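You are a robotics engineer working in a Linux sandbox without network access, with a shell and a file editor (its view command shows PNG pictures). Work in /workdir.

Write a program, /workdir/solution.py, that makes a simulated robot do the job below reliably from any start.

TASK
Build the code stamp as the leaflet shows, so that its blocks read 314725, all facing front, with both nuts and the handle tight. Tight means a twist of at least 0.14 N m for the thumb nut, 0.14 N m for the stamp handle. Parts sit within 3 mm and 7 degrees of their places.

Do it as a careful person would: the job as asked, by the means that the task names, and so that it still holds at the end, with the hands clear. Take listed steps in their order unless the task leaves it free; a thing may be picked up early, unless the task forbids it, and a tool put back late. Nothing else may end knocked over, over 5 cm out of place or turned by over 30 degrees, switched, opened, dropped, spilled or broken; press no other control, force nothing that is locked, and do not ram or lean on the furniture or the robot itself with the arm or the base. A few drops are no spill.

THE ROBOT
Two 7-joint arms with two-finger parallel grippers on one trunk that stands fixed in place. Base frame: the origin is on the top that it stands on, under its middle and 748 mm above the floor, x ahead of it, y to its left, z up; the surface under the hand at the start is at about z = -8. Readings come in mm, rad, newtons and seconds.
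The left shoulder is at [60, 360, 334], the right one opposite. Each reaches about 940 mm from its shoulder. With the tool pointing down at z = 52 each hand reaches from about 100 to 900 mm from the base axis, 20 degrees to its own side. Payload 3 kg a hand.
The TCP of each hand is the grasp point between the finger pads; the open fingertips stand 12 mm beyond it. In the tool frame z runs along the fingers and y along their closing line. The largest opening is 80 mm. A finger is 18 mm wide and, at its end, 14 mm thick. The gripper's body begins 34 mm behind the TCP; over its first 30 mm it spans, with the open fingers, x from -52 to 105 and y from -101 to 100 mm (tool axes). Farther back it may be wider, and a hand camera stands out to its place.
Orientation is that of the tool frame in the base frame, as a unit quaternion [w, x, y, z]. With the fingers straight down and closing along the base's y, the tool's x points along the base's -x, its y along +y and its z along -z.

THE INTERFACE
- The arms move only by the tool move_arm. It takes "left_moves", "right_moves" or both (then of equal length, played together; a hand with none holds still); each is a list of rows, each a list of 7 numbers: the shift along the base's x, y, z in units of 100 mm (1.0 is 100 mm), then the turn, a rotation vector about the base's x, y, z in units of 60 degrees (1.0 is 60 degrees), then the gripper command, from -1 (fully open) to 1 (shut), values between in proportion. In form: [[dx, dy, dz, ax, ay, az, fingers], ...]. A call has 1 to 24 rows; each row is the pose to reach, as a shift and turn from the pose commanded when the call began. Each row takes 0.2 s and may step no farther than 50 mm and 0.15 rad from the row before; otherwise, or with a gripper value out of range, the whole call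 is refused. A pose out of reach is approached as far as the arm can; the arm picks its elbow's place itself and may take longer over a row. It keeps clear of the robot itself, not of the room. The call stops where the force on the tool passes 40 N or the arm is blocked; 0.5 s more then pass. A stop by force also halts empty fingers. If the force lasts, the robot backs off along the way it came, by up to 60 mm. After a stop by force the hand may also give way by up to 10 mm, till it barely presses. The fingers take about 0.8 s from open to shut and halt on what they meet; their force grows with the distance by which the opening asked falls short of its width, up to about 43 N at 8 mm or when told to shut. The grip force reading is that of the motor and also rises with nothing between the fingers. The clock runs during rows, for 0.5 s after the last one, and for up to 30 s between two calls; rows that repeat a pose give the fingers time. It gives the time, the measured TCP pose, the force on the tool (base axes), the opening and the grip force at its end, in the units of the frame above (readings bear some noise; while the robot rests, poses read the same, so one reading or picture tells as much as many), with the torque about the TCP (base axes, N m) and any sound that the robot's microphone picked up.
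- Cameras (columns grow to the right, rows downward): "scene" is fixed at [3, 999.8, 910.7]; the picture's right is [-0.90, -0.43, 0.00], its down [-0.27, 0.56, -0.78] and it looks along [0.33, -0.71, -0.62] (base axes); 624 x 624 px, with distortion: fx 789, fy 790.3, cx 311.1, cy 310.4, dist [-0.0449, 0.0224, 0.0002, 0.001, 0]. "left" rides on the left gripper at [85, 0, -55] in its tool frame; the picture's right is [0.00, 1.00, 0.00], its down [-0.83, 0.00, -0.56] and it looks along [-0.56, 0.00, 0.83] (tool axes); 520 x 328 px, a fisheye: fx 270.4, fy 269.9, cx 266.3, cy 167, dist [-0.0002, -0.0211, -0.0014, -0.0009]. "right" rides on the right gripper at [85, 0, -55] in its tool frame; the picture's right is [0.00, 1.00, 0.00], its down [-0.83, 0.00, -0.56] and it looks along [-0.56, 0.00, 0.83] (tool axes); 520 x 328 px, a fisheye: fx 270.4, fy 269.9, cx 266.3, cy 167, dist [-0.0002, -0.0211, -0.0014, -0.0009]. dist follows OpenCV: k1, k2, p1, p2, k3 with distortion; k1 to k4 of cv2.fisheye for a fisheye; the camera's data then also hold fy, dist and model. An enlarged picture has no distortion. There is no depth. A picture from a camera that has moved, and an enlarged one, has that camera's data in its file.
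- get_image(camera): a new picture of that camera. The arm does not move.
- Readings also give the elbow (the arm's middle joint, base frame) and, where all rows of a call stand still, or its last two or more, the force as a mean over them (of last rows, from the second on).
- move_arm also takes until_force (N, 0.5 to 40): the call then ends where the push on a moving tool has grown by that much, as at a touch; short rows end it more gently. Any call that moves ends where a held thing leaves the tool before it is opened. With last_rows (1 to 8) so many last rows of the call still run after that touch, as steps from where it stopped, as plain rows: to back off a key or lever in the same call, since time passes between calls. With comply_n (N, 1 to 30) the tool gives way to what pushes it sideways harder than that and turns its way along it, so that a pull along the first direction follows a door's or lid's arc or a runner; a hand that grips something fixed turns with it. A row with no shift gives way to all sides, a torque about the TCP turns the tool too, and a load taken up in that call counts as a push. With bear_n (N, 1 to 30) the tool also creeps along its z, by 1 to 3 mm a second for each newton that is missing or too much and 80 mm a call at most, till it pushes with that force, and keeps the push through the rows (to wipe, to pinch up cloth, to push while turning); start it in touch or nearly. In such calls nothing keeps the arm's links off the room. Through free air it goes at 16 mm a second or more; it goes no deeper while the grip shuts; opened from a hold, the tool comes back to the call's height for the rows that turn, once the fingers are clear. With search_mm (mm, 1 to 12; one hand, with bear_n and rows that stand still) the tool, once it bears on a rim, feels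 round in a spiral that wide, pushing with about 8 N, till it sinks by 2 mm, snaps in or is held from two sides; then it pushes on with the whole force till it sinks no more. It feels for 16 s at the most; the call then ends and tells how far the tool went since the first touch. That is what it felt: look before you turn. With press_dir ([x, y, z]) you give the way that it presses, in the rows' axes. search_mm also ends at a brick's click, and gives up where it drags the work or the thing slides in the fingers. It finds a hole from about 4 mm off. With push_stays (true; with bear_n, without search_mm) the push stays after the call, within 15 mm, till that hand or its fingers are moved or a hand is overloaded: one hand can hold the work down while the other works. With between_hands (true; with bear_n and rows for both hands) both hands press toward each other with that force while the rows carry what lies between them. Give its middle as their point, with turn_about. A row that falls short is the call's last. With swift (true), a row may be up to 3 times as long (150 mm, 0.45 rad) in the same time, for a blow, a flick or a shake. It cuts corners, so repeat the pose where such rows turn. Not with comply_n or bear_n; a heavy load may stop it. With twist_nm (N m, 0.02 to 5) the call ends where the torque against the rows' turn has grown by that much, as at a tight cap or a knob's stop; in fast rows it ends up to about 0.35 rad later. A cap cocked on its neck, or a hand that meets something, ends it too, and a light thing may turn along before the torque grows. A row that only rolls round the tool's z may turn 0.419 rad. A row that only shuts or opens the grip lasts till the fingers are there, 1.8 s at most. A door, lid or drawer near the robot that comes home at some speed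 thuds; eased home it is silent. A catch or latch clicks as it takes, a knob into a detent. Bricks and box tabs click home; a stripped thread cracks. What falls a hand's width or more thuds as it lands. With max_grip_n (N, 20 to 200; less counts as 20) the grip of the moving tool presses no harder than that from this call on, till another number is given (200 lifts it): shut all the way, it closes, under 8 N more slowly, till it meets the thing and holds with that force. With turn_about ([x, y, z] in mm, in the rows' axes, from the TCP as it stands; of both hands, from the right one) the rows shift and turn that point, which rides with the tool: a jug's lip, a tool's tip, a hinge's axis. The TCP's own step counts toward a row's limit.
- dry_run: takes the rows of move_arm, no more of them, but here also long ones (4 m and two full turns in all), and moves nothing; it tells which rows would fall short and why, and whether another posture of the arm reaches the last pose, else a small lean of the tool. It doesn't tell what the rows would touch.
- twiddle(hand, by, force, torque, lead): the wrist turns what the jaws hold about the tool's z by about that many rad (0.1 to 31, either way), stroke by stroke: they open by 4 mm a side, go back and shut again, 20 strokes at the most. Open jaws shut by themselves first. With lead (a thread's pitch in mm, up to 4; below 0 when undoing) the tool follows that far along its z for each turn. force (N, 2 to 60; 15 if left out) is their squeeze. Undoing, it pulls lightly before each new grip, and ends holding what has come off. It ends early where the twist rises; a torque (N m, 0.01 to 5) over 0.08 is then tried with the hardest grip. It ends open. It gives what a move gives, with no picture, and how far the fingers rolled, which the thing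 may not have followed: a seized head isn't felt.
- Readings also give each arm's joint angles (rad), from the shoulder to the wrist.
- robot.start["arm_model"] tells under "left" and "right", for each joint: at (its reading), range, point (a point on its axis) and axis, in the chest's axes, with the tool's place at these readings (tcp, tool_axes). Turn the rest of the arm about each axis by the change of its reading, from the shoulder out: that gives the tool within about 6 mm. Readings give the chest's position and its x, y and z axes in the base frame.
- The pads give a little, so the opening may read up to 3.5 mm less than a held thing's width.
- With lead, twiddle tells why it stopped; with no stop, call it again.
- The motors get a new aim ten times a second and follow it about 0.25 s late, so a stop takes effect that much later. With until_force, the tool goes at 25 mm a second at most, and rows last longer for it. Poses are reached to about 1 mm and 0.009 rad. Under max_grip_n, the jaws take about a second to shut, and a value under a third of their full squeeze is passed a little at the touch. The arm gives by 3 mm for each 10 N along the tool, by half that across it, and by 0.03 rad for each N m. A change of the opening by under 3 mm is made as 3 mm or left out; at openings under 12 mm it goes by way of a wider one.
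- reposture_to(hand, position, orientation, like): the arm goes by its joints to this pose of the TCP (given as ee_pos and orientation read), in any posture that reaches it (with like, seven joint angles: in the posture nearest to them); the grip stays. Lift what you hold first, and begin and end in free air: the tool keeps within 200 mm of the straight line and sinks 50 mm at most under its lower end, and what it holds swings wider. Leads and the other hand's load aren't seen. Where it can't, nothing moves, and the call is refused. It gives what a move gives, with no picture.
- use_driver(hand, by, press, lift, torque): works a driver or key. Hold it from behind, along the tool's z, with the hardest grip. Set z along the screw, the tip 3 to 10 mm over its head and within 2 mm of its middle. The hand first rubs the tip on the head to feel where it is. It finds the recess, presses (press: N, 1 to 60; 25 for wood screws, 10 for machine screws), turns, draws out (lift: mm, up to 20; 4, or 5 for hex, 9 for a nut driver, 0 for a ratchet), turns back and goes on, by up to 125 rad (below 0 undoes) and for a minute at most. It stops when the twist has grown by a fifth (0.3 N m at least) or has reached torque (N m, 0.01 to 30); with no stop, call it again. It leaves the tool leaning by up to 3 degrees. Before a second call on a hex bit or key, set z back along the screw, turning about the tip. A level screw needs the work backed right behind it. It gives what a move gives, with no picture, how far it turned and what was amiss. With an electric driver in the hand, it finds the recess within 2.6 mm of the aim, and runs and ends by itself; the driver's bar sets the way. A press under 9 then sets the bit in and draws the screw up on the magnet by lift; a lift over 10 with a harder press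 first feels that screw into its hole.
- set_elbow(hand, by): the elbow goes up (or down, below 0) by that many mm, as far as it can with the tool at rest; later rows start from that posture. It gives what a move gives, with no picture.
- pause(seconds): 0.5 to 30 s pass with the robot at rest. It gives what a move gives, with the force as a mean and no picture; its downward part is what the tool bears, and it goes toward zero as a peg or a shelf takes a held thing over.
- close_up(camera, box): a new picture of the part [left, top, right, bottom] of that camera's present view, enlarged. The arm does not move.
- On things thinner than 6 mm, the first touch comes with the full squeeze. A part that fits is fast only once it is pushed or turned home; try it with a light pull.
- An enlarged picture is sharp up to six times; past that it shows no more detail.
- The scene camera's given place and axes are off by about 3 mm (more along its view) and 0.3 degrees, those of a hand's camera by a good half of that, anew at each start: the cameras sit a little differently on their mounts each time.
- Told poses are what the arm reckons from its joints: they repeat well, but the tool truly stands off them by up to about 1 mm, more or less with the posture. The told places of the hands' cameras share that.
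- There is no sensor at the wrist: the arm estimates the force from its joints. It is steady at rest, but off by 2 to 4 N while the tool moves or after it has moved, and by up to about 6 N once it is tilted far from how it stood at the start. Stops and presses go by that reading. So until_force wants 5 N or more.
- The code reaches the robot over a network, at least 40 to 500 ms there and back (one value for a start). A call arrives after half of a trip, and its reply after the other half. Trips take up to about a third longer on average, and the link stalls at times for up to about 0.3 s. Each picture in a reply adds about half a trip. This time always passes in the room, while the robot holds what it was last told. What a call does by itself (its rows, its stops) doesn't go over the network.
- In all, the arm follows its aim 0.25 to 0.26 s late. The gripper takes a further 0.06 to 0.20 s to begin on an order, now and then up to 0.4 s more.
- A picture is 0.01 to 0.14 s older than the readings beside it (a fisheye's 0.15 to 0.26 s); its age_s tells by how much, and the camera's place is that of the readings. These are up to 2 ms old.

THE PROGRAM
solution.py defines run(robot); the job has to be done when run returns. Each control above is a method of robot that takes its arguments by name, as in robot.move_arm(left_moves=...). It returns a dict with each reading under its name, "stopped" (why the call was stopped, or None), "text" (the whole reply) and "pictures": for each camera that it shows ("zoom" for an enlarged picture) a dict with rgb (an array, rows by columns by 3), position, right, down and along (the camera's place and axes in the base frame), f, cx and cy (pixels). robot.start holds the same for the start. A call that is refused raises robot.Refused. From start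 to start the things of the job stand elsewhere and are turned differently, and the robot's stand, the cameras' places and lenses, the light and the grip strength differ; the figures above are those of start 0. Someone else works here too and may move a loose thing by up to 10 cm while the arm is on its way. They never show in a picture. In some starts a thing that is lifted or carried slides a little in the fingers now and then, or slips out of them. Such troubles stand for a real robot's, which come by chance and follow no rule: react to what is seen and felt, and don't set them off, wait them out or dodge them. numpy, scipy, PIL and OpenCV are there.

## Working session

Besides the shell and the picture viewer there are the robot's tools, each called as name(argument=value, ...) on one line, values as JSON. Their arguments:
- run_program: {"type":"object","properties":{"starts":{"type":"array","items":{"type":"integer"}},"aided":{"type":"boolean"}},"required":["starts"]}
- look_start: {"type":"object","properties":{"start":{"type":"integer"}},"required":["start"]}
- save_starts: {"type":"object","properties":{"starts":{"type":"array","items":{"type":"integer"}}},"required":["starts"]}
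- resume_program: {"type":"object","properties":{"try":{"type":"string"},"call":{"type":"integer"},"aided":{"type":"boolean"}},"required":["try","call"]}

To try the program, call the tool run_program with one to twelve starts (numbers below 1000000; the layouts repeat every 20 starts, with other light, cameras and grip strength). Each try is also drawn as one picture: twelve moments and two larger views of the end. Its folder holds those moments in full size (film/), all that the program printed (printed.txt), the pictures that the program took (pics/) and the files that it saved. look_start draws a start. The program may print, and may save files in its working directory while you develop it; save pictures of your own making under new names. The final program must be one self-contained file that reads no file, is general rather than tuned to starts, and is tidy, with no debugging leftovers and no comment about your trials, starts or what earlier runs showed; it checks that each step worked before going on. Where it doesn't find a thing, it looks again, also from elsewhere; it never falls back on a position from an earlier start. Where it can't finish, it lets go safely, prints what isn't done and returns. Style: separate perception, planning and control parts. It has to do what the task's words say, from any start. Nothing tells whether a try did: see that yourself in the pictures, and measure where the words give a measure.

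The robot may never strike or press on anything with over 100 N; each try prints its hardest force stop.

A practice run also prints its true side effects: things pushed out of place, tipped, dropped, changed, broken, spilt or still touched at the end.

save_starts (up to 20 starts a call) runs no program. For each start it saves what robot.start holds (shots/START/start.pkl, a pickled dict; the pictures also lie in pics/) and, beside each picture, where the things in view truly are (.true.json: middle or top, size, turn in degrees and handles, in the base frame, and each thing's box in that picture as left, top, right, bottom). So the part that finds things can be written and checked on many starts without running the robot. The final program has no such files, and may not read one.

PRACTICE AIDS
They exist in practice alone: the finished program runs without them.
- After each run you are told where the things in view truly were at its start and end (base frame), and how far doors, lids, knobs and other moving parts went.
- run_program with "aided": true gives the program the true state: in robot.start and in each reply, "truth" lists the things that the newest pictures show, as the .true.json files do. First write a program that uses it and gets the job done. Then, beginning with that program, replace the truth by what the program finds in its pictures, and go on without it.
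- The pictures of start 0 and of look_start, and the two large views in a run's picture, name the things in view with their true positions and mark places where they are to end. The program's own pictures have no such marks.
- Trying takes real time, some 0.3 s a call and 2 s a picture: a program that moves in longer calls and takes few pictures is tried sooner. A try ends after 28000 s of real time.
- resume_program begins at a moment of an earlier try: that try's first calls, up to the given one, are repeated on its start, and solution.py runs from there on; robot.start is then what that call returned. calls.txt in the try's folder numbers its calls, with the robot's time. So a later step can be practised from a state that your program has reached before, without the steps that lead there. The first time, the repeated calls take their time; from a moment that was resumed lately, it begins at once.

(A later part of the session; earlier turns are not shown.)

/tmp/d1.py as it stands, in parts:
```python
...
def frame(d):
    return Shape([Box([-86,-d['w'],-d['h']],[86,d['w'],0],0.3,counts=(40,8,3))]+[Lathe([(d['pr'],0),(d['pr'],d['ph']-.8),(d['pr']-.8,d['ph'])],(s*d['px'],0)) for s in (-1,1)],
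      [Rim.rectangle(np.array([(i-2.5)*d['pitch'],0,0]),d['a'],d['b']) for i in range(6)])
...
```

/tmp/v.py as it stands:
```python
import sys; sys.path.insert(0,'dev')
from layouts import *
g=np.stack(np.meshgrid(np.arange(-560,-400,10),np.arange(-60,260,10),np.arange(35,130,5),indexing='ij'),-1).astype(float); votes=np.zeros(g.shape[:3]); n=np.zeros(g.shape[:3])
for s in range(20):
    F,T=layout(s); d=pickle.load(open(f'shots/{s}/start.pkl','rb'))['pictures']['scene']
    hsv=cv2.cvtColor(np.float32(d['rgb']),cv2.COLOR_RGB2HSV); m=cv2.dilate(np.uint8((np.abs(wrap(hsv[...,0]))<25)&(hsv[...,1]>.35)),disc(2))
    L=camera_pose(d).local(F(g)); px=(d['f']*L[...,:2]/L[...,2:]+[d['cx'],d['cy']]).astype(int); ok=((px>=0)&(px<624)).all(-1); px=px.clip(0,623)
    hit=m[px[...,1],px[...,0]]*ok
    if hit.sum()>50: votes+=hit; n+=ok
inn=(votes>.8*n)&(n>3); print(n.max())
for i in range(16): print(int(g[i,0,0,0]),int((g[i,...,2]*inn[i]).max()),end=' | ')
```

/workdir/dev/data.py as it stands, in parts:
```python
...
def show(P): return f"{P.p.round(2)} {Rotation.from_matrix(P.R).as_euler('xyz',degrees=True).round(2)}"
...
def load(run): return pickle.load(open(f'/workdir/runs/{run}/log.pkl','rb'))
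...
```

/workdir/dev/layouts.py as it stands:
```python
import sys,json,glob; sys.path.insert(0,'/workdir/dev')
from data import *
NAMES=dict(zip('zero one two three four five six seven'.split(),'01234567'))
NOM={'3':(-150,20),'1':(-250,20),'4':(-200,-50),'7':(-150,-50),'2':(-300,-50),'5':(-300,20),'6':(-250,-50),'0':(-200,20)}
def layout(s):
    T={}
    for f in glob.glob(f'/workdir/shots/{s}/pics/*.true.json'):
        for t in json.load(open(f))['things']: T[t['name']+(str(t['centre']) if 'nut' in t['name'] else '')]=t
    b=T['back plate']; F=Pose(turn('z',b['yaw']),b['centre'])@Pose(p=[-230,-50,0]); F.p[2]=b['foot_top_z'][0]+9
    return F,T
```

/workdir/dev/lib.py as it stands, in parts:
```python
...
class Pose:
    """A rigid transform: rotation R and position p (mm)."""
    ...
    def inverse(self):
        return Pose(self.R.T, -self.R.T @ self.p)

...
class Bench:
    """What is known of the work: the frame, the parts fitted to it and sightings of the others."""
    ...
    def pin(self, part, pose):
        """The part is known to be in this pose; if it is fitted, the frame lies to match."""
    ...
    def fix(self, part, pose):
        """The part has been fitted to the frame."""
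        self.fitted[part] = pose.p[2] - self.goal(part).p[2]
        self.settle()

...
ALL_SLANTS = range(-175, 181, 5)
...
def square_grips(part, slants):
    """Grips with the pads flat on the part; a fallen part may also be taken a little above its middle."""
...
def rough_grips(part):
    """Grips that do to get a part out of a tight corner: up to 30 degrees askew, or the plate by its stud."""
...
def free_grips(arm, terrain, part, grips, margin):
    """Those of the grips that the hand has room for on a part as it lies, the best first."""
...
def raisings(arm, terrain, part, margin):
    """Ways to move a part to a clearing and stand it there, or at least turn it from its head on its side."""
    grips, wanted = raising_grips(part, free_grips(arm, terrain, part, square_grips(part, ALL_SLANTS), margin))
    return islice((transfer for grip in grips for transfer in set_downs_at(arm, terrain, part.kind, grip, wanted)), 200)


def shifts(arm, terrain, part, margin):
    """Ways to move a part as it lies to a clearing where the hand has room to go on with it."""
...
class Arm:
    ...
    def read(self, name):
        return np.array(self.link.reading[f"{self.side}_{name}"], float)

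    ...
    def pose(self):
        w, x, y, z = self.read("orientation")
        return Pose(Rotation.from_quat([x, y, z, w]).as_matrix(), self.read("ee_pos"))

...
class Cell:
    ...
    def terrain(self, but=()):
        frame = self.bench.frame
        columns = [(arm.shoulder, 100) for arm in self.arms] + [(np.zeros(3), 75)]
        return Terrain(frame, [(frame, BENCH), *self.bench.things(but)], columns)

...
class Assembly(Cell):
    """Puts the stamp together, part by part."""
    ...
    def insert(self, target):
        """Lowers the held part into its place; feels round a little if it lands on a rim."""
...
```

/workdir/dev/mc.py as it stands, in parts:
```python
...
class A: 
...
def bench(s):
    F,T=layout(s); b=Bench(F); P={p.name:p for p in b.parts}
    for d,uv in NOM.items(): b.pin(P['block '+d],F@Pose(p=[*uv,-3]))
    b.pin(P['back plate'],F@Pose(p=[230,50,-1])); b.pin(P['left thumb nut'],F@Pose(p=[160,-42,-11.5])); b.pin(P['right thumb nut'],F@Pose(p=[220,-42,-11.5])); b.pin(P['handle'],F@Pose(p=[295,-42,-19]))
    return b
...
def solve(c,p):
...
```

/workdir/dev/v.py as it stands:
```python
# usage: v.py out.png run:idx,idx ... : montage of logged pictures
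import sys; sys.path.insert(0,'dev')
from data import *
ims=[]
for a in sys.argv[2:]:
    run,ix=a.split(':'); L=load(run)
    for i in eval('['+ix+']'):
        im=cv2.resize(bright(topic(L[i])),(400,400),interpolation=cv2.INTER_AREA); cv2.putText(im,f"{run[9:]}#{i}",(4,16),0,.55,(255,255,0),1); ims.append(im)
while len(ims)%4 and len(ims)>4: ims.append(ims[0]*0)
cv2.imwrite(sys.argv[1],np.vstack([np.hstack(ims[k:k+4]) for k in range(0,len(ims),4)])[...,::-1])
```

run_program(starts=[140,141,142,143,144,145,146,147,148,149,150,151])

```text
start 140: the program ran to its end; ended at 1474 s after 645 calls; force stops 0; side effects: none; picture: runs/048_start140/film.png
truly, at the start (base frame, mm): number one block middle [394.0, 313.0, 20.0], turned -101.0 degrees; number two block middle [336.0, 376.0, 20.0], turned -101.0 degrees; number three block middle [374.0, 215.0, 20.0], turned -101.0 degrees; number four block middle [316.0, 278.0, 20.0], turned -101.0 degrees; number five block middle [404.0, 362.0, 20.0], turned -101.0 degrees; number seven block middle [306.0, 229.0, 20.0], turned -101.0 degrees; back plate middle [328.0, -164.0, 24.0], turned -101.0 degrees; thumb nut middle [254.0, -77.0, 12.0], turned -101.0 degrees; thumb nut middle [242.0, -136.0, 12.0], turned -101.0 degrees; stamp handle middle [227.0, -209.0, 40.0], turned -101.0 degrees; leaflet middle [619.0, 12.0, 125.0], turned -101.0 degrees; number zero block middle [384.0, 264.0, 20.0], turned -101.0 degrees; red t-shirt middle [511.0, 553.0, 29.0], its own corners (two of the hem, then the upper outer ends) [[446.0, 572.0, -2.0], [504.0, 554.0, -2.0], [526.0, 458.0, -1.0], [467.0, 625.0, -3.0]], the middle of its top edge [606.0, 509.0, -2.0], 19% lying open; number six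 block middle [326.0, 327.0, 20.0], turned -101.0 degrees; returns basket middle [518.0, 543.0, 25.0], turned -101.0 degrees; stamp kit board middle [354.0, 66.0, 6.0], turned -101.0 degrees
truly, at the end (base frame, mm): number one block middle [331.0, 102.0, 22.0], turned -102.0 degrees; number two block middle [319.0, 42.0, 22.0], turned -101.0 degrees; number three block middle [335.0, 121.0, 22.0], turned -101.0 degrees; number four block middle [327.0, 82.0, 22.0], turned -103.0 degrees; number five block middle [315.0, 23.0, 22.0], turned -103.0 degrees; number seven block middle [322.0, 62.0, 22.0], turned -102.0 degrees; back plate middle [325.0, 71.0, 48.0], turned -102.0 degrees; thumb nut middle [340.0, 144.0, 54.0], turned -178.0 degrees; thumb nut middle [310.0, 0.0, 54.0], turned 84.0 degrees; stamp handle middle [325.0, 71.0, 82.0], turned -35.0 degrees
The stamp is built and reads 314725.

start 141: the program ran to its end; ended at 1431 s after 736 calls; force stops 0; side effects: none; picture: runs/048_start141/film.png
truly, at the start (base frame, mm): number one block middle [402.0, 236.0, 28.0], turned -99.0 degrees; number two block middle [341.0, 297.0, 28.0], turned -99.0 degrees; number three block middle [385.0, 137.0, 28.0], turned -99.0 degrees; number four block middle [324.0, 198.0, 28.0], turned -99.0 degrees; number five block middle [410.0, 285.0, 28.0], turned -99.0 degrees; number seven block middle [316.0, 149.0, 28.0], turned -99.0 degrees; back plate middle [352.0, -242.0, 31.0], turned -99.0 degrees; thumb nut middle [275.0, -159.0, 19.0], turned -99.0 degrees; thumb nut middle [265.0, -218.0, 19.0], turned -99.0 degrees; stamp handle middle [301.0, -305.0, 28.0], turned 3.0 degrees; leaflet middle [636.0, -57.0, 132.0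], turned -99.0 degrees; number zero block middle [393.0, 187.0, 28.0], turned -99.0 degrees; number six block middle [333.0, 248.0, 28.0], turned -99.0 degrees; red t-shirt middle [510.0, 480.0, 36.0], its own corners (two of the hem, then the upper outer ends) [[444.0, 497.0, 5.0], [503.0, 481.0, 5.0], [529.0, 385.0, 7.0], [464.0, 551.0, 5.0]], the middle of its top edge [607.0, 440.0, 5.0], 19% lying open; returns basket middle [517.0, 470.0, 32.0], turned -99.0 degrees; stamp frame middle [341.0, -7.0, 40.0], turned -99.0 degrees
truly, at the end (base frame, mm): number one block middle [346.0, 23.0, 30.0], turned -100.0 degrees; number two block middle [336.0, -36.0, 30.0], turned -100.0 degrees; number three block middle [350.0, 42.0, 30.0], turned -100.0 degrees; number four block middle [343.0, 3.0, 30.0], turned -100.0 degrees; number five block middle [333.0, -56.0, 30.0], turned -100.0 degrees; number seven block middle [339.0, -17.0, 30.0], turned -100.0 degrees; back plate middle [341.0, -7.0, 55.0], turned -100.0 degrees; thumb nut middle [353.0, 66.0, 61.0], turned 111.0 degrees; thumb nut middle [328.0, -80.0, 61.0], turned 28.0 degrees; stamp handle middle [341.0, -7.0, 89.0], turned 84.0 degrees
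Trying to install the handle: the left arm was stopped: stopped in row 15 (left hand): the held thing left the tool; the commanded pose is now the measured one
Trying to install the handle: the left arm was stopped: stopped in row 12 (left hand): the held thing left the tool; the commanded pose is now the measured one
The stamp is built and reads 314725.

start 142: the program ran to its end; ended at 1413 s after 674 calls; force stops 0; side effects: none; picture: runs/048_start142/film.png
truly, at the start (base frame, mm): number one block middle [335.0, 179.0, 18.0], turned -92.0 degrees; number two block middle [268.0, 232.0, 18.0], turned -92.0 degrees; number three block middle [331.0, 79.0, 18.0], turned -92.0 degrees; number four block middle [263.0, 132.0, 18.0], turned -92.0 degrees; number five block middle [338.0, 229.0, 18.0], turned -92.0 degrees; number seven block middle [261.0, 82.0, 18.0], turned -92.0 degrees; back plate middle [345.0, -302.0, 22.0], turned -92.0 degrees; thumb nut middle [258.0, -228.0, 10.0], turned -92.0 degrees; thumb nut middle [269.0, -308.0, 10.0], turned 93.0 degrees; stamp handle middle [252.0, -363.0, 38.0], turned -92.0 degrees; leaflet middle [604.0, -83.0, 123.0], turned -92.0 degrees; number zero block middle [333.0, 129.0, 18.0], turned -92.0 degrees; number six block middle [265.0, 182.0, 18.0], turned -92.0 degrees; red t-shirt middle [413.0, 434.0, 27.0], its own corners (two of the hem, then the upper outer ends) [[346.0, 444.0, -5.0], [406.0, 435.0, -4.0], [443.0, 343.0, -3.0], [359.0, 499.0, -5.0]], the middle of its top edge [514.0, 406.0, -4.0], 19% lying open; returns basket middle [421.0, 426.0, 23.0], turned -92.0 degrees; stamp kit board middle [335.0, -71.0, 4.0], turned -92.0 degrees
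truly, at the end (base frame, mm): number one block middle [306.0, -39.0, 20.0], turned -93.0 degrees; number two block middle [303.0, -100.0, 20.0], turned -93.0 degrees; number three block middle [307.0, -20.0, 20.0], turned -93.0 degrees; number four block middle [305.0, -59.0, 20.0], turned -93.0 degrees; number five block middle [302.0, -120.0, 20.0], turned -93.0 degrees; number seven block middle [304.0, -80.0, 20.0], turned -93.0 degrees; back plate middle [305.0, -71.0, 45.0], turned -93.0 degrees; thumb nut middle [308.0, 4.0, 52.0], turned 153.0 degrees; thumb nut middle [301.0, -144.0, 51.0], turned -136.0 degrees; stamp handle middle [305.0, -71.0, 80.0], turned -57.0 degrees
The stamp is built and reads 314725.

start 143: the program ran to its end; ended at 1330 s after 664 calls; force stops 0; side effects: none; picture: runs/048_start143/film.png
truly, at the start (base frame, mm): number one block middle [392.0, 310.0, 19.0], turned -101.0 degrees; number two block middle [333.0, 372.0, 19.0], turned -101.0 degrees; number three block middle [373.0, 211.0, 19.0], turned -101.0 degrees; number four block middle [314.0, 274.0, 19.0], turned -101.0 degrees; number five block middle [402.0, 359.0, 19.0], turned -101.0 degrees; number seven block middle [304.0, 225.0, 19.0], turned -101.0 degrees; back plate middle [329.0, -167.0, 22.0], turned -101.0 degrees; thumb nut middle [254.0, -81.0, 10.0], turned -101.0 degrees; thumb nut middle [243.0, -140.0, 10.0], turned -101.0 degrees; stamp handle middle [246.0, -222.0, 19.0], turned -101.0 degrees; leaflet middle [613.0, 12.0, 123.0], turned -101.0 degrees; red t-shirt middle [507.0, 550.0, 27.0], its own corners (two of the hem, then the upper outer ends) [[442.0, 570.0, -4.0], [500.0, 552.0, -4.0], [523.0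, 455.0, -2.0], [463.0, 622.0, -4.0]], the middle of its top edge [603.0, 508.0, -4.0], 19% lying open; returns basket middle [514.0, 540.0, 23.0], turned -101.0 degrees; stamp frame middle [324.0, 68.0, 31.0], turned -101.0 degrees; stamp kit board middle [354.0, 62.0, 5.0], turned -101.0 degrees; number six block middle [323.0, 323.0, 19.0], turned -101.0 degrees
truly, at the end (base frame, mm): number one block middle [330.0, 98.0, 21.0], turned -101.0 degrees; number two block middle [318.0, 38.0, 21.0], turned -101.0 degrees; number three block middle [334.0, 117.0, 21.0], turned -101.0 degrees; number four block middle [326.0, 77.0, 21.0], turned -101.0 degrees; number five block middle [314.0, 19.0, 21.0], turned -102.0 degrees; number seven block middle [322.0, 58.0, 21.0], turned -102.0 degrees; back plate middle [324.0, 68.0, 46.0], turned -101.0 degrees; thumb nut middle [339.0, 140.0, 52.0], turned 163.0 degrees; thumb nut middle [310.0, -5.0, 52.0], turned 88.0 degrees; stamp handle middle [324.0, 68.0, 80.0], turned -81.0 degrees
The stamp is built and reads 314725.

start 144: the program ran to its end; ended at 1494 s after 624 calls; force stops 0; side effects: none; picture: runs/048_start144/film.png
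truly, at the start (base frame, mm): number one block middle [272.0, 182.0, 25.0], turned -85.0 degrees; number two block middle [198.0, 226.0, 25.0], turned -85.0 degrees; number three block middle [280.0, 82.0, 25.0], turned -85.0 degrees; number four block middle [206.0, 126.0, 25.0], turned -85.0 degrees; number five block middle [268.0, 232.0, 25.0], turned -85.0 degrees; number seven block middle [211.0, 76.0, 25.0], turned -85.0 degrees; back plate middle [343.0, -294.0, 29.0], turned -85.0 degrees; thumb nut middle [247.0, -232.0, 17.0], turned -85.0 degrees; thumb nut middle [252.0, -292.0, 17.0], turned -85.0 degrees; stamp handle middle [258.0, -366.0, 45.0], turned -85.0 degrees; leaflet middle [573.0, -52.0, 130.0], turned -85.0 degrees; number zero block middle [276.0, 132.0, 25.0], turned -85.0 degrees; number six block middle [202.0, 176.0, 25.0], turned -85.0 degrees; red t-shirt middle [316.0, 445.0, 34.0], its own corners (two of the hem, then the upper outer ends) [[248.0, 446.0, 3.0], [310.0, 444.0, 3.0], [358.0, 358.0, 4.0], [254.0, 502.0, 2.0]], the middle of its top edge [420.0, 430.0, 3.0], 19% lying open; returns basket middle [326.0, 437.0, 30.0], turned -85.0 degrees; stamp kit board middle [303.0, -66.0, 11.0], turned -85.0 degrees
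truly, at the end (base frame, mm): number one block middle [271.0, -39.0, 27.0], turned -84.0 degrees; number two block middle [276.0, -98.0, 27.0], turned -85.0 degrees; number three block middle [269.0, -19.0, 27.0], turned -85.0 degrees; number four block middle [272.0, -59.0, 27.0], turned -85.0 degrees; number five block middle [277.0, -118.0, 27.0], turned -85.0 degrees; number seven block middle [274.0, -79.0, 27.0], turned -85.0 degrees; back plate middle [273.0, -68.0, 52.0], turned -86.0 degrees; thumb nut middle [279.0, -142.0, 58.0], turned 72.0 degrees; thumb nut middle [267.0, 5.0, 59.0], turned 129.0 degrees; stamp handle middle [273.0, -68.0, 87.0], turned -55.0 degrees
The stamp is built and reads 314725.

start 145: the program ran to its end; ended at 1803 s after 759 calls; force stops 0; side effects: none; picture: runs/048_start145/film.png
truly, at the start (base frame, mm): number one block middle [303.0, 259.0, 27.0], turned -79.0 degrees; number two block middle [225.0, 295.0, 27.0], turned -79.0 degrees; number three block middle [322.0, 161.0, 27.0], turned -79.0 degrees; number four block middle [244.0, 197.0, 27.0], turned -79.0 degrees; number five block middle [311.0, 291.0, 27.0], turned 96.0 degrees; number seven block middle [253.0, 148.0, 27.0], turned -79.0 degrees; back plate middle [423.0, -206.0, 31.0], turned -79.0 degrees; thumb nut middle [321.0, -155.0, 19.0], turned -79.0 degrees; thumb nut middle [332.0, -214.0, 19.0], turned -79.0 degrees; stamp handle middle [346.0, -287.0, 47.0], turned -79.0 degrees; leaflet middle [614.0, 109.0, 132.0], turned -79.0 degrees; number zero block middle [313.0, 210.0, 27.0], turned -79.0 degrees; number six block middle [234.0, 246.0, 27.0], turned -79.0 degrees; stamp frame middle [330.0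, 10.0, 40.0], turned -79.0 degrees; stamp kit board middle [360.0, 16.0, 13.0], turned -79.0 degrees; red t-shirt middle [320.0, 526.0, 36.0], its own corners (two of the hem, then the upper outer ends) [[252.0, 519.0, 5.0], [313.0, 524.0, 5.0], [370.0, 444.0, 6.0], [252.0, 576.0, 4.0]], the middle of its top edge [425.0, 522.0, 5.0], 19% lying open
truly, at the end (base frame, mm): number one block middle [325.0, 40.0, 29.0], turned -80.0 degrees; number two block middle [336.0, -19.0, 29.0], turned -79.0 degrees; number three block middle [321.0, 60.0, 29.0], turned -79.0 degrees; number four block middle [329.0, 20.0, 29.0], turned -79.0 degrees; number five block middle [339.0, -39.0, 29.0], turned -79.0 degrees; number seven block middle [333.0, 1.0, 29.0], turned -79.0 degrees; back plate middle [330.0, 11.0, 55.0], turned -79.0 degrees; thumb nut middle [317.0, 83.0, 61.0], turned 135.0 degrees; thumb nut middle [344.0, -62.0, 61.0], turned 111.0 degrees; stamp handle middle [330.0, 11.0, 89.0], turned -47.0 degrees
Trying to install the back plate: the right arm was stopped: stopped in row 5 (right hand): the held thing left the tool; the commanded pose is now the measured one
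The stamp is built and reads 314725.

start 146: the program ran to its end; ended at 1584 s after 683 calls; force stops 0; side effects: none; picture: runs/048_start146/film.png
truly, at the start (base frame, mm): number one block middle [314.0, 232.0, 24.0], turned -90.0 degrees; number two block middle [244.0, 281.0, 24.0], turned -90.0 degrees; number three block middle [314.0, 132.0, 24.0], turned -90.0 degrees; number four block middle [244.0, 181.0, 24.0], turned -90.0 degrees; number five block middle [314.0, 282.0, 24.0], turned -90.0 degrees; number seven block middle [244.0, 131.0, 24.0], turned -90.0 degrees; back plate middle [345.0, -248.0, 27.0], turned -90.0 degrees; thumb nut middle [255.0, -179.0, 15.0], turned -90.0 degrees; thumb nut middle [259.0, -225.0, 15.0], turned 26.0 degrees; stamp handle middle [275.0, -330.0, 24.0], turned 64.0 degrees; leaflet middle [590.0, -37.0, 128.0], turned -89.0 degrees; red t-shirt middle [379.0, 490.0, 32.0], its own corners (two of the hem, then the upper outer ends) [[312.0, 496.0, 1.0], [373.0, 490.0, 1.0], [414.0, 400.0, 3.0], [322.0, 552.0, 1.0]], the middle of its top edge [482.0, 467.0, 1.0], 19% lying open; returns basket middle [388.0, 482.0, 28.0], turned -90.0 degrees; number zero block middle [314.0, 182.0, 24.0], turned -90.0 degrees; stamp kit board middle [324.0, -18.0, 10.0], turned -90.0 degrees; stamp frame middle [294.0, -19.0, 36.0], turned -90.0 degrees
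truly, at the end (base frame, mm): back plate middle [294.0, -17.0, 51.0], turned -90.0 degrees; thumb nut middle [294.0, -92.0, 57.0], turned 41.0 degrees; thumb nut middle [294.0, 56.0, 57.0], turned -91.0 degrees; stamp handle middle [294.0, -17.0, 85.0], turned 81.0 degrees
The stamp is built and reads 314725.

start 147: the program ran to its end; ended at 1062 s after 665 calls; force stops 0; side effects: none; picture: runs/048_start147/film.png
truly, at the start (base frame, mm): number one block middle [315.0, 337.0, 24.0], turned -98.0 degrees; number two block middle [253.0, 397.0, 24.0], turned -98.0 degrees; number three block middle [301.0, 238.0, 24.0], turned -98.0 degrees; number four block middle [239.0, 298.0, 24.0], turned -98.0 degrees; number five block middle [322.0, 387.0, 24.0], turned -98.0 degrees; number seven block middle [232.0, 248.0, 24.0], turned -98.0 degrees; back plate middle [277.0, -142.0, 28.0], turned -98.0 degrees; thumb nut middle [198.0, -60.0, 16.0], turned -98.0 degrees; thumb nut middle [190.0, -120.0, 16.0], turned -98.0 degrees; stamp handle middle [179.0, -194.0, 44.0], turned -98.0 degrees; leaflet middle [557.0, 50.0, 129.0], turned -98.0 degrees; number six block middle [246.0, 347.0, 24.0], turned -98.0 degrees; number zero block middle [308.0, 288.0, 24.0], turned -98.0 degrees; red t-shirt middle [418.0, 584.0, 33.0], its own corners (two of the hem, then the upper outer ends) [[352.0, 600.0, 2.0], [411.0, 585.0, 2.0], [439.0, 490.0, 3.0], [370.0, 653.0, 1.0]], the middle of its top edge [515.0, 546.0, 2.0], 19% lying open; returns basket middle [425.0, 574.0, 29.0], turned -98.0 degrees; stamp kit board middle [290.0, 88.0, 10.0], turned -98.0 degrees
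truly, at the end (base frame, mm): number one block middle [265.0, 122.0, 26.0], turned -98.0 degrees; number two block middle [302.0, 26.0, 17.0], turned -84.0 degrees; number three block middle [267.0, 142.0, 26.0], turned -98.0 degrees; number four block middle [262.0, 102.0, 26.0], turned -98.0 degrees; number five block middle [322.0, 387.0, 24.0], turned -98.0 degrees; number seven block middle [260.0, 83.0, 26.0], turned -98.0 degrees; back plate middle [277.0, -142.0, 28.0], turned -98.0 degrees; thumb nut middle [198.0, -60.0, 16.0], turned -98.0 degrees; thumb nut middle [190.0, -120.0, 16.0], turned -98.0 degrees; stamp handle middle [179.0, -194.0, 44.0], turned -98.0 degrees; stamp frame middle [261.0, 93.0, 37.0], turned -98.0 degrees; stamp kit board middle [290.0, 88.0, 10.0], turned -98.0 degrees; leaflet middle [557.0, 50.0, 129.0], turned -98.0 degrees; number zero block middle [308.0, 288.0, 24.0], turned -98.0 degrees; number six block middle [246.0, 347.0, 24.0], turned -98.0 degrees
Trying to install the block 2: the right arm was stopped: stopped in row 8 (right hand): the held thing left the tool; the commanded pose is now the measured one
Trying to install the block 2: the right hand finds no way to move it
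Trying to install the block 2: the left hand finds no way to move it
Trying to install the block 2: the right hand finds no way to move it
Trying to install the block 2: the left hand finds no way to move it
Trying to install the block 2: the right hand finds no way to move it
Trying to install the block 2: the left hand finds no way to move it
Trying to install the block 2: the right hand finds no way to move it
Trying to install the block 2: the left hand finds no way to move it
Trying to install the block 2: the right hand finds no way to move it
Trying to install the block 2: the left hand finds no way to move it
Trying to install the block 2: the right hand finds no way to move it
Trying to install the block 2: the left hand finds no way to move it
Trying to install the block 2: the right hand finds no way to move it
Trying to install the block 2: the left hand finds no way to move it
dev stop

start 148: the program ran to its end; ended at 1687 s after 952 calls; force stops 0; side effects: none; picture: runs/048_start148/film.png
truly, at the start (base frame, mm): number one block middle [279.0, 231.0, 20.0], turned -90.0 degrees; number two block middle [210.0, 281.0, 20.0], turned -90.0 degrees; number three block middle [279.0, 131.0, 20.0], turned -90.0 degrees; number four block middle [209.0, 181.0, 20.0], turned -90.0 degrees; number five block middle [280.0, 281.0, 20.0], turned -90.0 degrees; number seven block middle [209.0, 131.0, 20.0], turned -90.0 degrees; back plate middle [306.0, -250.0, 24.0], turned -90.0 degrees; thumb nut middle [216.0, -179.0, 12.0], turned -90.0 degrees; thumb nut middle [216.0, -239.0, 12.0], turned -90.0 degrees; stamp handle middle [216.0, -314.0, 40.0], turned -90.0 degrees; leaflet middle [557.0, -21.0, 125.0], turned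 -90.0 degrees; number zero block middle [279.0, 181.0, 20.0], turned -90.0 degrees; red t-shirt middle [347.0, 488.0, 29.0], its own corners (two of the hem, then the upper outer ends) [[280.0, 495.0, -3.0], [341.0, 488.0, -2.0], [381.0, 398.0, -1.0], [291.0, 551.0, -3.0]], the middle of its top edge [449.0, 464.0, -2.0], 19% lying open; returns basket middle [356.0, 480.0, 25.0], turned -90.0 degrees; number six block middle [209.0, 231.0, 20.0], turned -90.0 degrees; stamp kit board middle [288.0, -20.0, 6.0], turned -90.0 degrees
truly, at the end (base frame, mm): number one block middle [258.0, 11.0, 22.0], turned -90.0 degrees; number three block middle [258.0, 31.0, 22.0], turned -91.0 degrees; number five block middle [257.0, -69.0, 22.0], turned -91.0 degrees; back plate middle [258.0, -20.0, 47.0], turned -91.0 degrees; thumb nut middle [257.0, -93.0, 53.0], turned 27.0 degrees; thumb nut middle [258.0, 55.0, 54.0], turned 142.0 degrees; stamp handle middle [258.0, -20.0, 82.0], turned -52.0 degrees
Trying to install the block 2: the right arm was stopped: stopped in row 8 (right hand): the held thing left the tool; the commanded pose is now the measured one
Trying to install the back plate: the left arm was stopped: stopped in row 7 (left hand): the held thing left the tool; the commanded pose is now the measured one
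Trying to install the left thumb nut: the left arm was stopped: stopped in row 6 (left hand): the held thing left the tool; the commanded pose is now the measured one
Trying to install the handle: the left arm was stopped: stopped in row 12 (left hand): the held thing left the tool; the commanded pose is now the measured one
The stamp is built and reads 314725.

start 149: the program ran to its end; ended at 1501 s after 732 calls; force stops 0; side effects: none; picture: runs/048_start149/film.png
truly, at the start (base frame, mm): number one block middle [341.0, 336.0, 20.0], turned -103.0 degrees; number two block middle [285.0, 401.0, 20.0], turned -103.0 degrees; number three block middle [318.0, 239.0, 20.0], turned -103.0 degrees; number four block middle [262.0, 304.0, 20.0], turned -103.0 degrees; number five block middle [353.0, 385.0, 20.0], turned -103.0 degrees; number seven block middle [250.0, 255.0, 20.0], turned -103.0 degrees; back plate middle [259.0, -138.0, 23.0], turned -103.0 degrees; thumb nut middle [188.0, -49.0, 11.0], turned -103.0 degrees; thumb nut middle [174.0, -107.0, 11.0], turned -103.0 degrees; stamp handle middle [157.0, -180.0, 39.0], turned -103.0 degrees; leaflet middle [555.0, 28.0, 124.0], turned -103.0 degrees; red t-shirt middle [466.0, 572.0, 28.0], its own corners (two of the hem, then the upper outer ends) [[401.0, 594.0, -3.0], [459.0, 574.0, -3.0], [478.0, 476.0, -1.0], [425.0, 646.0, -3.0]], the middle of its top edge [560.0, 525.0, -3.0], 19% lying open; number six block middle [273.0, 352.0, 20.0], turned -103.0 degrees; number zero block middle [330.0, 287.0, 20.0], turned -103.0 degrees; returns basket middle [472.0, 562.0, 24.0], turned -103.0 degrees; stamp kit board middle [293.0, 91.0, 6.0], turned -103.0 degrees
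truly, at the end (base frame, mm): number one block middle [271.0, 127.0, 22.0], turned -104.0 degrees; number two block middle [256.0, 68.0, 22.0], turned -104.0 degrees; number three block middle [276.0, 145.0, 22.0], turned -104.0 degrees; number four block middle [266.0, 107.0, 22.0], turned -104.0 degrees; number five block middle [252.0, 49.0, 22.0], turned -104.0 degrees; number seven block middle [262.0, 88.0, 22.0], turned -104.0 degrees; back plate middle [264.0, 97.0, 47.0], turned -104.0 degrees; thumb nut middle [246.0, 25.0, 53.0], turned 23.0 degrees; thumb nut middle [281.0, 169.0, 53.0], turned 22.0 degrees; stamp handle middle [264.0, 97.0, 81.0], turned -122.0 degrees
Trying to install the block 3: the right arm was stopped: stopped in row 5 (right hand): the held thing left the tool; the commanded pose is now the measured one
Trying to install the handle: the left arm was stopped: stopped in row 6 (left hand): the held thing left the tool; the commanded pose is now the measured one
The stamp is built and reads 314725.

start 150: the program ran to its end; ended at 1445 s after 663 calls; force stops 0; side effects: none; picture: runs/048_start150/film.png
truly, at the start (base frame, mm): number one block middle [325.0, 313.0, 20.0], turned -87.0 degrees; number two block middle [253.0, 360.0, 20.0], turned -87.0 degrees; number three block middle [329.0, 213.0, 20.0], turned -87.0 degrees; number four block middle [257.0, 260.0, 20.0], turned -87.0 degrees; number five block middle [323.0, 363.0, 20.0], turned -87.0 degrees; number seven block middle [260.0, 210.0, 20.0], turned -87.0 degrees; back plate middle [376.0, -165.0, 24.0], turned -87.0 degrees; thumb nut middle [283.0, -99.0, 12.0], turned -87.0 degrees; thumb nut middle [286.0, -159.0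, 12.0], turned -87.0 degrees; stamp handle middle [289.0, -234.0, 40.0], turned -87.0 degrees; leaflet middle [616.0, 76.0, 125.0], turned -87.0 degrees; red t-shirt middle [380.0, 574.0, 29.0], its own corners (two of the hem, then the upper outer ends) [[312.0, 577.0, -3.0], [373.0, 574.0, -2.0], [418.0, 485.0, -1.0], [320.0, 634.0, -3.0]], the middle of its top edge [483.0, 555.0, -2.0], 19% lying open; returns basket middle [389.0, 566.0, 25.0], turned -87.0 degrees; number zero block middle [327.0, 263.0, 20.0], turned -87.0 degrees; number six block middle [255.0, 310.0, 20.0], turned -87.0 degrees
truly, at the end (base frame, mm): number one block middle [315.0, 92.0, 22.0], turned -88.0 degrees; number two block middle [318.0, 32.0, 22.0], turned -88.0 degrees; number three block middle [314.0, 112.0, 22.0], turned -87.0 degrees; number four block middle [316.0, 72.0, 22.0], turned -87.0 degrees; number five block middle [319.0, 12.0, 22.0], turned -88.0 degrees; number seven block middle [317.0, 52.0, 22.0], turned -88.0 degrees; back plate middle [317.0, 62.0, 47.0], turned -88.0 degrees; thumb nut middle [313.0, 136.0, 53.0], turned 129.0 degrees; thumb nut middle [319.0, -12.0, 53.0], turned 133.0 degrees; stamp handle middle [317.0, 62.0, 82.0], turned -37.0 degrees
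The stamp is built and reads 314725.

start 151: the program ran to its end; ended at 1422 s after 623 calls; force stops 0; side effects: none; picture: runs/048_start151/film.png
truly, at the start (base frame, mm): number one block middle [359.0, 182.0, 27.0], turned -93.0 degrees; number two block middle [292.0, 236.0, 27.0], turned -93.0 degrees; number three block middle [354.0, 82.0, 27.0], turned -93.0 degrees; number four block middle [287.0, 136.0, 27.0], turned -93.0 degrees; number five block middle [363.0, 253.0, 27.0], turned 176.0 degrees; number seven block middle [284.0, 86.0, 27.0], turned -93.0 degrees; back plate middle [363.0, -299.0, 31.0], turned -93.0 degrees; thumb nut middle [277.0, -224.0, 19.0], turned -93.0 degrees; thumb nut middle [273.0, -284.0, 19.0], turned -93.0 degrees; stamp handle middle [269.0, -359.0, 47.0], turned -93.0 degrees; leaflet middle [625.0, -83.0, 132.0], turned -93.0 degrees; stamp kit board middle [355.0, -68.0, 13.0], turned -93.0 degrees; stamp frame middle [326.0, -66.0, 40.0], turned -93.0 degrees; number zero block middle [356.0, 132.0, 27.0], turned -93.0 degrees; red t-shirt middle [440.0, 436.0, 36.0], its own corners (two of the hem, then the upper outer ends) [[373.0, 447.0, 5.0], [433.0, 437.0, 5.0], [469.0, 345.0, 6.0], [386.0, 502.0, 4.0]], the middle of its top edge [540.0, 407.0, 5.0], 19% lying open; number six block middle [289.0, 186.0, 27.0], turned -93.0 degrees
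truly, at the end (base frame, mm): number one block middle [327.0, -36.0, 29.0], turned -93.0 degrees; number three block middle [328.0, -16.0, 29.0], turned -94.0 degrees; number five block middle [323.0, -116.0, 29.0], turned -93.0 degrees; back plate middle [325.0, -67.0, 55.0], turned -94.0 degrees; thumb nut middle [321.0, -140.0, 61.0], turned 41.0 degrees; thumb nut middle [330.0, 8.0, 61.0], turned -121.0 degrees; stamp handle middle [325.0, -67.0, 89.0], turned -65.0 degrees
The stamp is built and reads 314725.
```

```bash
cd /workdir; awk '/===== 5/{f=1} f' runs/048_start147/trace.txt | sed 's/  */ /g' | cut -c1-170 | awk '{k=$0; sub(/^\[[0-9]+\|[0-9]+s\]/,"",k); if(k==p){n++} else {if(n)printf " x%d",n+1; n=0; printf "\n%s",$0}; p=k} END{print ""}' | head -42
```

```text
[260|407s] ===== 5 install block 2
[265|413s] survey #45 [-300. -50.] 2[-301 -50 -4]t3 5[-301 20 -3]t3 6[-251 -50 -4]t4 0[-200 20 -3]t0 3.1s
[273|424s] measure#47 block 2 [-300.2 -50. -2.7][ 0.1 0. 180. ] q0.71 1.3s
[275|424s] plan right j[0.7 0.7] final=False cost3.7 w17+0 pick172.0,[ 0. -15. 0.] place165.0,[ 0. -15. -0.] target[90. 75. -3.][-0.1 -0. -6.9] 0.6s
[280|432s] remeasure#48 [-300.2 -50.9 -3.1][-1.2 0.1 0.1] d[-0.8 0.1 -0.4] q0.91 0.1s
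[288|447s] measure_held#49 d[0.2 0.8 0.5][ 0.6 -0. 0. ] q0.75 gap16.3 0.5s
[290|452s] feel short 1.8 [-0.1 0.3 1.8] F[-0.9 2.1 -1. ] gap16.3 gf27.1 0.0s
[297|464s] untwist right [-0.4 -0.1 1.3] [ 0.6 -0. 0.3 2.5 0. 0.7 -0.7]
[301|467s] survey #50 [90. 75.] 2[90 75 -2]t0 plate[230 50 0]t4 b nut[219 -42 -13]t7 b nut[160 -40 -13]t0 5.9s
[309|482s] measure#52 block 2 [89.8 73.9 -2.2][-0.1 -0. -6.8] q0.77 1.4s
[311|482s] plan right j[0.4 0.5] final=True cost0.1 w24+0 pick75.0,[-0. 0. -0.] place82.0,[-0. 0. 0.] target[30. 0. -0.9][0. 0. 0.] 0.3s
[316|489s] remeasure#53 [89.7 74.1 -2.8][ 0.1 -0.3 -6.8] d[ 0.2 0.1 -0.6] q0.90 0.1s
[321|498s] move_arm 0 stopped in row 8 (right hand): the held thing left the tool; the commanded pose is no [30.4 45.1 93.1][-179.8 -0.1 0. ] 0.0
[321|498s] ODD move_arm {'heard': 'thud'}
[321|498s] SETBACK the right arm was stopped: stopped in row 8 (right hand): the held thing left the tool; the commanded pose is now the measured one
[327|506s] untwist right [ 0.4 -0. 0.5] [ 0.8 -0. 0.1 2.5 0. 0.7 -0.7]
[332|511s] survey #54 [30. 45.] 2[ 59 51 -11]t92 b nut[159 -41 -13]t5 4.8s
[340|524s] measure#56 block 2 [ 59.7 50. -10.2][-112.5 -89.6 -69.1] q0.70 1.5s
[340|524s] SETBACK the right hand finds no way to move it
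[345|534s] untwist right [ 0.6 -0. 0.2] [ 0.6 -0. 0.2 2.5 0. 0.7 -0.7]
[352|546s] untwist left [ 0.6 -0. 0.3] [ 0.6 -0. 0.3 2.5 0. 0.7 -0.7]
[357|551s] survey #57 [60. 50.] 2[ 59 49 -10]t90 b nut[159 -41 -13]t5 4.8s
[365|564s] measure#59 block 2 [ 59.8 50.1 -10.9][ -16.3 -89.6 -165. ] q0.70 1.4s
[365|564s] SETBACK the left hand finds no way to move it
[370|575s] untwist left [ 0.3 -0. 0.6] [ 0.7 -0. 0.2 2.5 0. 0.7 -0.7]
[377|588s] untwist right [ 0.6 -0. 0.3] [ 0.6 -0. 0.3 2.5 0. 0.7 -0.7]
[382|592s] survey #60 [60. 50.] 2[ 60 51 -11]t90 b nut[159 -41 -13]t5 5.6s
[390|606s] measure#62 block 2 [ 59.4 50. -10.4][-114. -89.7 -67.7] q0.69 1.6s
[390|606s] SETBACK the right hand finds no way to move it
[395|617s] untwist right [ 0.3 -0. 0.5] [ 0.7 -0. 0.2 2.5 0. 0.7 -0.7]
[402|629s] untwist left [ 0.6 -0. 0.2] [ 0.6 -0. 0.2 2.5 0. 0.7 -0.7]
[407|634s] survey #63 [59. 50.] 2[ 59 49 -10]t90 b nut[159 -41 -13]t5 5.3s
[415|647s] measure#65 block 2 [ 59.9 50.1 -10.6][ -6.5 -89.5 -174.8] q0.68 1.4s
[415|647s] SETBACK the left hand finds no way to move it
[420|658s] untwist left [ 0.4 -0. 0.4] [ 0.9 -0. 0. 2.5 0. 0.7 -0.7]
[427|670s] untwist right [ 0.6 -0. 0.2] [ 0.6 -0. 0.2 2.5 0. 0.7 -0.7]
[432|674s] survey #66 [60. 50.] 2[ 60 51 -11]t90 b nut[159 -41 -13]t5 5.8s
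[440|688s] measure#68 block 2 [59.8 50. -9.7][-165.5 -88.8 -16.3] q0.66 1.5s
[440|688s] SETBACK the right hand finds no way to move it
[445|699s] untwist right [ 0.4 -0. 0.5] [ 0.8 -0. 0.1 2.5 -0. 0.7 -0.7]
[452|711s] untwist left [ 0.8 -0. 0.1] [ 0.8 -0. 0.1 2.5 0. 0.7 -0.7]
```

```bash
cd /workdir && python3 dev/v.py /tmp/a.png 048_start147:54,55,56; cat > dev/pl.py <<'E'
import sys,time; sys.path.insert(0,'dev')
from mc import *
from data import load,world,show
def logged(run,i):
    L=load(run); l=L[i]; c=Assembly.__new__(Assembly); c.arms=[A('left'),A('right')]; c.arm=c.arms[l['side']=='right']; c.shunned=None
    b=c.bench=Bench(Pose(*l['frame'])); P={p.name:p for p in b.parts}
    for n,q in l['poses'].items(): b.pin(P[n],Pose(*q))
    for n in l['fitted']: b.fix(P[n],P[n].pose)
    return c,P[l['part']]
if __name__=='__main__':
    c,p=logged(sys.argv[1],int(sys.argv[2])); print(show(c.bench.frame.inverse()@p.pose),(c.bench.frame.R.T@p.pose.R[:,2]).round(2))
    t=c.terrain([p])
    for arm in c.arms:
        for m in (4,1):
            G=list(free_grips(arm,t,p,square_grips(p,ALL_SLANTS),m)); R=list(free_grips(arm,t,p,rough_grips(p),m))
            print(arm.side,m,len(G),len(R),len(list(raisings(arm,t,p,m))),len(list(shifts(arm,t,p,m))),[(g.width,round(180-(p.pose@g.tool).tilt)) for g in G[:6]])
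    print(solve(c,p))
E
python3 dev/pl.py 048_start147 57
```

```text
[ 59.26  49.46 -10.21] [-112.54  -89.63  -69.09] [ 1.   -0.03 -0.  ]
left 4 0 0 0 0 []
left 1 0 0 0 0 []
right 4 0 0 0 0 []
right 1 0 0 0 0 []
(False, ['l:none', 'r:none'])
```

View /tmp/a.png

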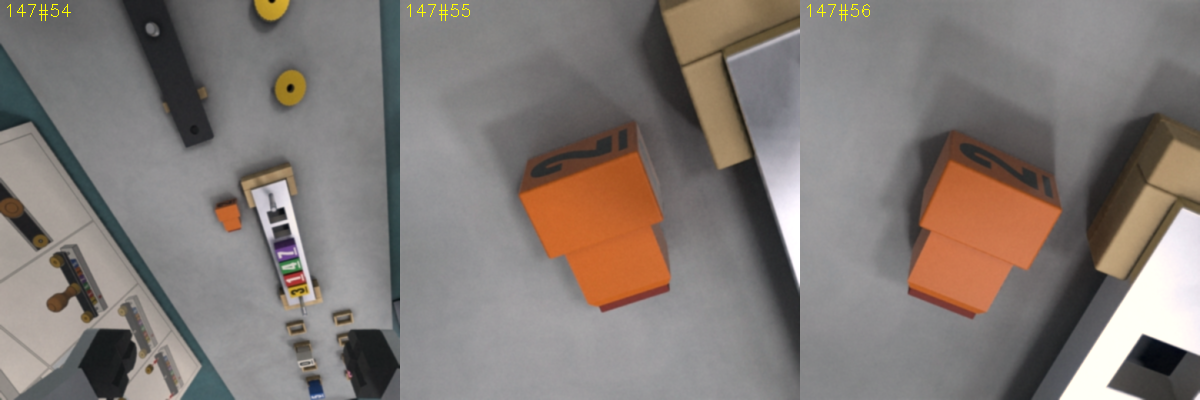

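```bash
cd /workdir && cat > dev/drops.py <<'E'
import glob,re,sys,numpy as np
from scipy.spatial.transform import Rotation as Rt
for f in sorted(sum((glob.glob(f'runs/{r}_*/trace.txt') for r in sys.argv[1:]),[])):
    T=open(f).read().split('\n')
    for i,l in enumerate(T):
        if 'move_arm' in l and 'left the tool' in l:
            at=re.findall(r'\[([-\d. ]+)\]',l); at=np.array(at[0].split(),float).round().astype(int)
            out=[];m=None
            for k in T[i+1:]:
                if '=====' in k or 'move_arm' in k and 'left the tool' in k: break
                if 'measure#' in k and not m:
                    a=re.findall(r'\[([-\d. ]+)\]',k); R=Rt.from_euler('xyz',np.array(a[1].split(),float),degrees=True).as_matrix()
                    m=f"{k.split('#')[1].split('[')[0].split(None,1)[1][-7:]}{np.array(a[0].split(),float).round().astype(int)} t{np.degrees(np.arccos(R[2,2])):.0f} {k.split()[-2]}"
                if ' plan ' in k: out.append('F' if 'final=True' in k else 'm')
                if 'SETBACK' in k and 'left the tool' not in k: out.append('x')
            print(re.sub(' +',' ',f"{f[5:-10].replace('_start',':')} {at} {m} {''.join(out)}"))
E
python3 dev/drops.py 040 041 042 046 048
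```

```text
040:81 [-193 47 98] lock 5 [-221 39 -2] t39 q0.81 mF
040:86 [-20 57 93] lock 5 [-66 62 -3] t0 q0.82 F
040:86 [ 17 18 119] handle [-14 53 -11] t29 q0.85 mF
040:91 [31 50 74] plate [ 70 54 -11] t0 q0.86 mF
041:100 [83 75 40] lock 4 [44 77 -3] t179 q0.51 mmmF
041:108 [-11 45 92] lock 4 [-12 46 -3] t0 q0.88 F
041:108 [-69 77 92] lock 2 [-79 76 -3] t0 q0.77 mF
041:108 [28 46 93] lock 2 [18 51 -3] t0 q0.76 F
041:108 [56 83 74] plate [ 94 82 -12] t0 q0.91 F
041:108 [121 -59 112] mb nut [128 -56 -11] t0 q0.91 F
041:118 [73 32 79] mb nut [ 84 86 -12] t0 q0.93 F
041:119 [-259 44 92] lock 5 [-300 21 -2] t0 q0.67 F
041:119 [-22 52 118] handle [-59 74 -18] t0 q0.83 F
042:128 [174 -31 78] mb nut [160 -41 -12] t0 q0.85 F
046:1019 [236 -22 66] mb nut [239 -23 -12] t0 q0.85 F
046:1028 [-94 36 93] lock 3 [-177 20 -10] t73 q0.41 mmmmFxF
046:1028 [217 -38 66] mb nut [220 -39 -12] t0 q0.95 F
048:141 [212 55 109] handle [200 22 -6] t84 q0.81 m
048:141 [144 79 115] handle [141 85 -7] t84 q0.77 mmF
048:145 [208 53 73] plate [229 48 -2] t0 q0.84 F
048:147 [30 45 93] lock 2 [ 60 50 -10] t90 q0.70 xxxxxxxxxxxxxx
048:148 [24 48 94] lock 2 [-26 65 -10] t90 q0.67 mmmF
048:148 [160 56 74] plate [206 55 -1] t0 q0.87 F
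048:148 [218 -39 10] mb nut [220 -40 -12] tnan q0.83 F
048:148 [106 0 118] handle [153 -4 -18] t0 q0.65 F
048:149 [-124 27 93] lock 3 [-150 19 -3] t0 q0.78 F
048:149 [265 -31 118] handle [294 -42 -18] t0 q0.79 F/workdir/dev/drops.py:13: RuntimeWarning: invalid value encountered in arccos
  m=f"{k.split('#')[1].split('[')[0].split(None,1)[1][-7:]}{np.array(a[0].split(),float).round().astype(int)} t{np.degrees(np.arccos(R[2,2])):.0f} {k.split()[-2]}"
```

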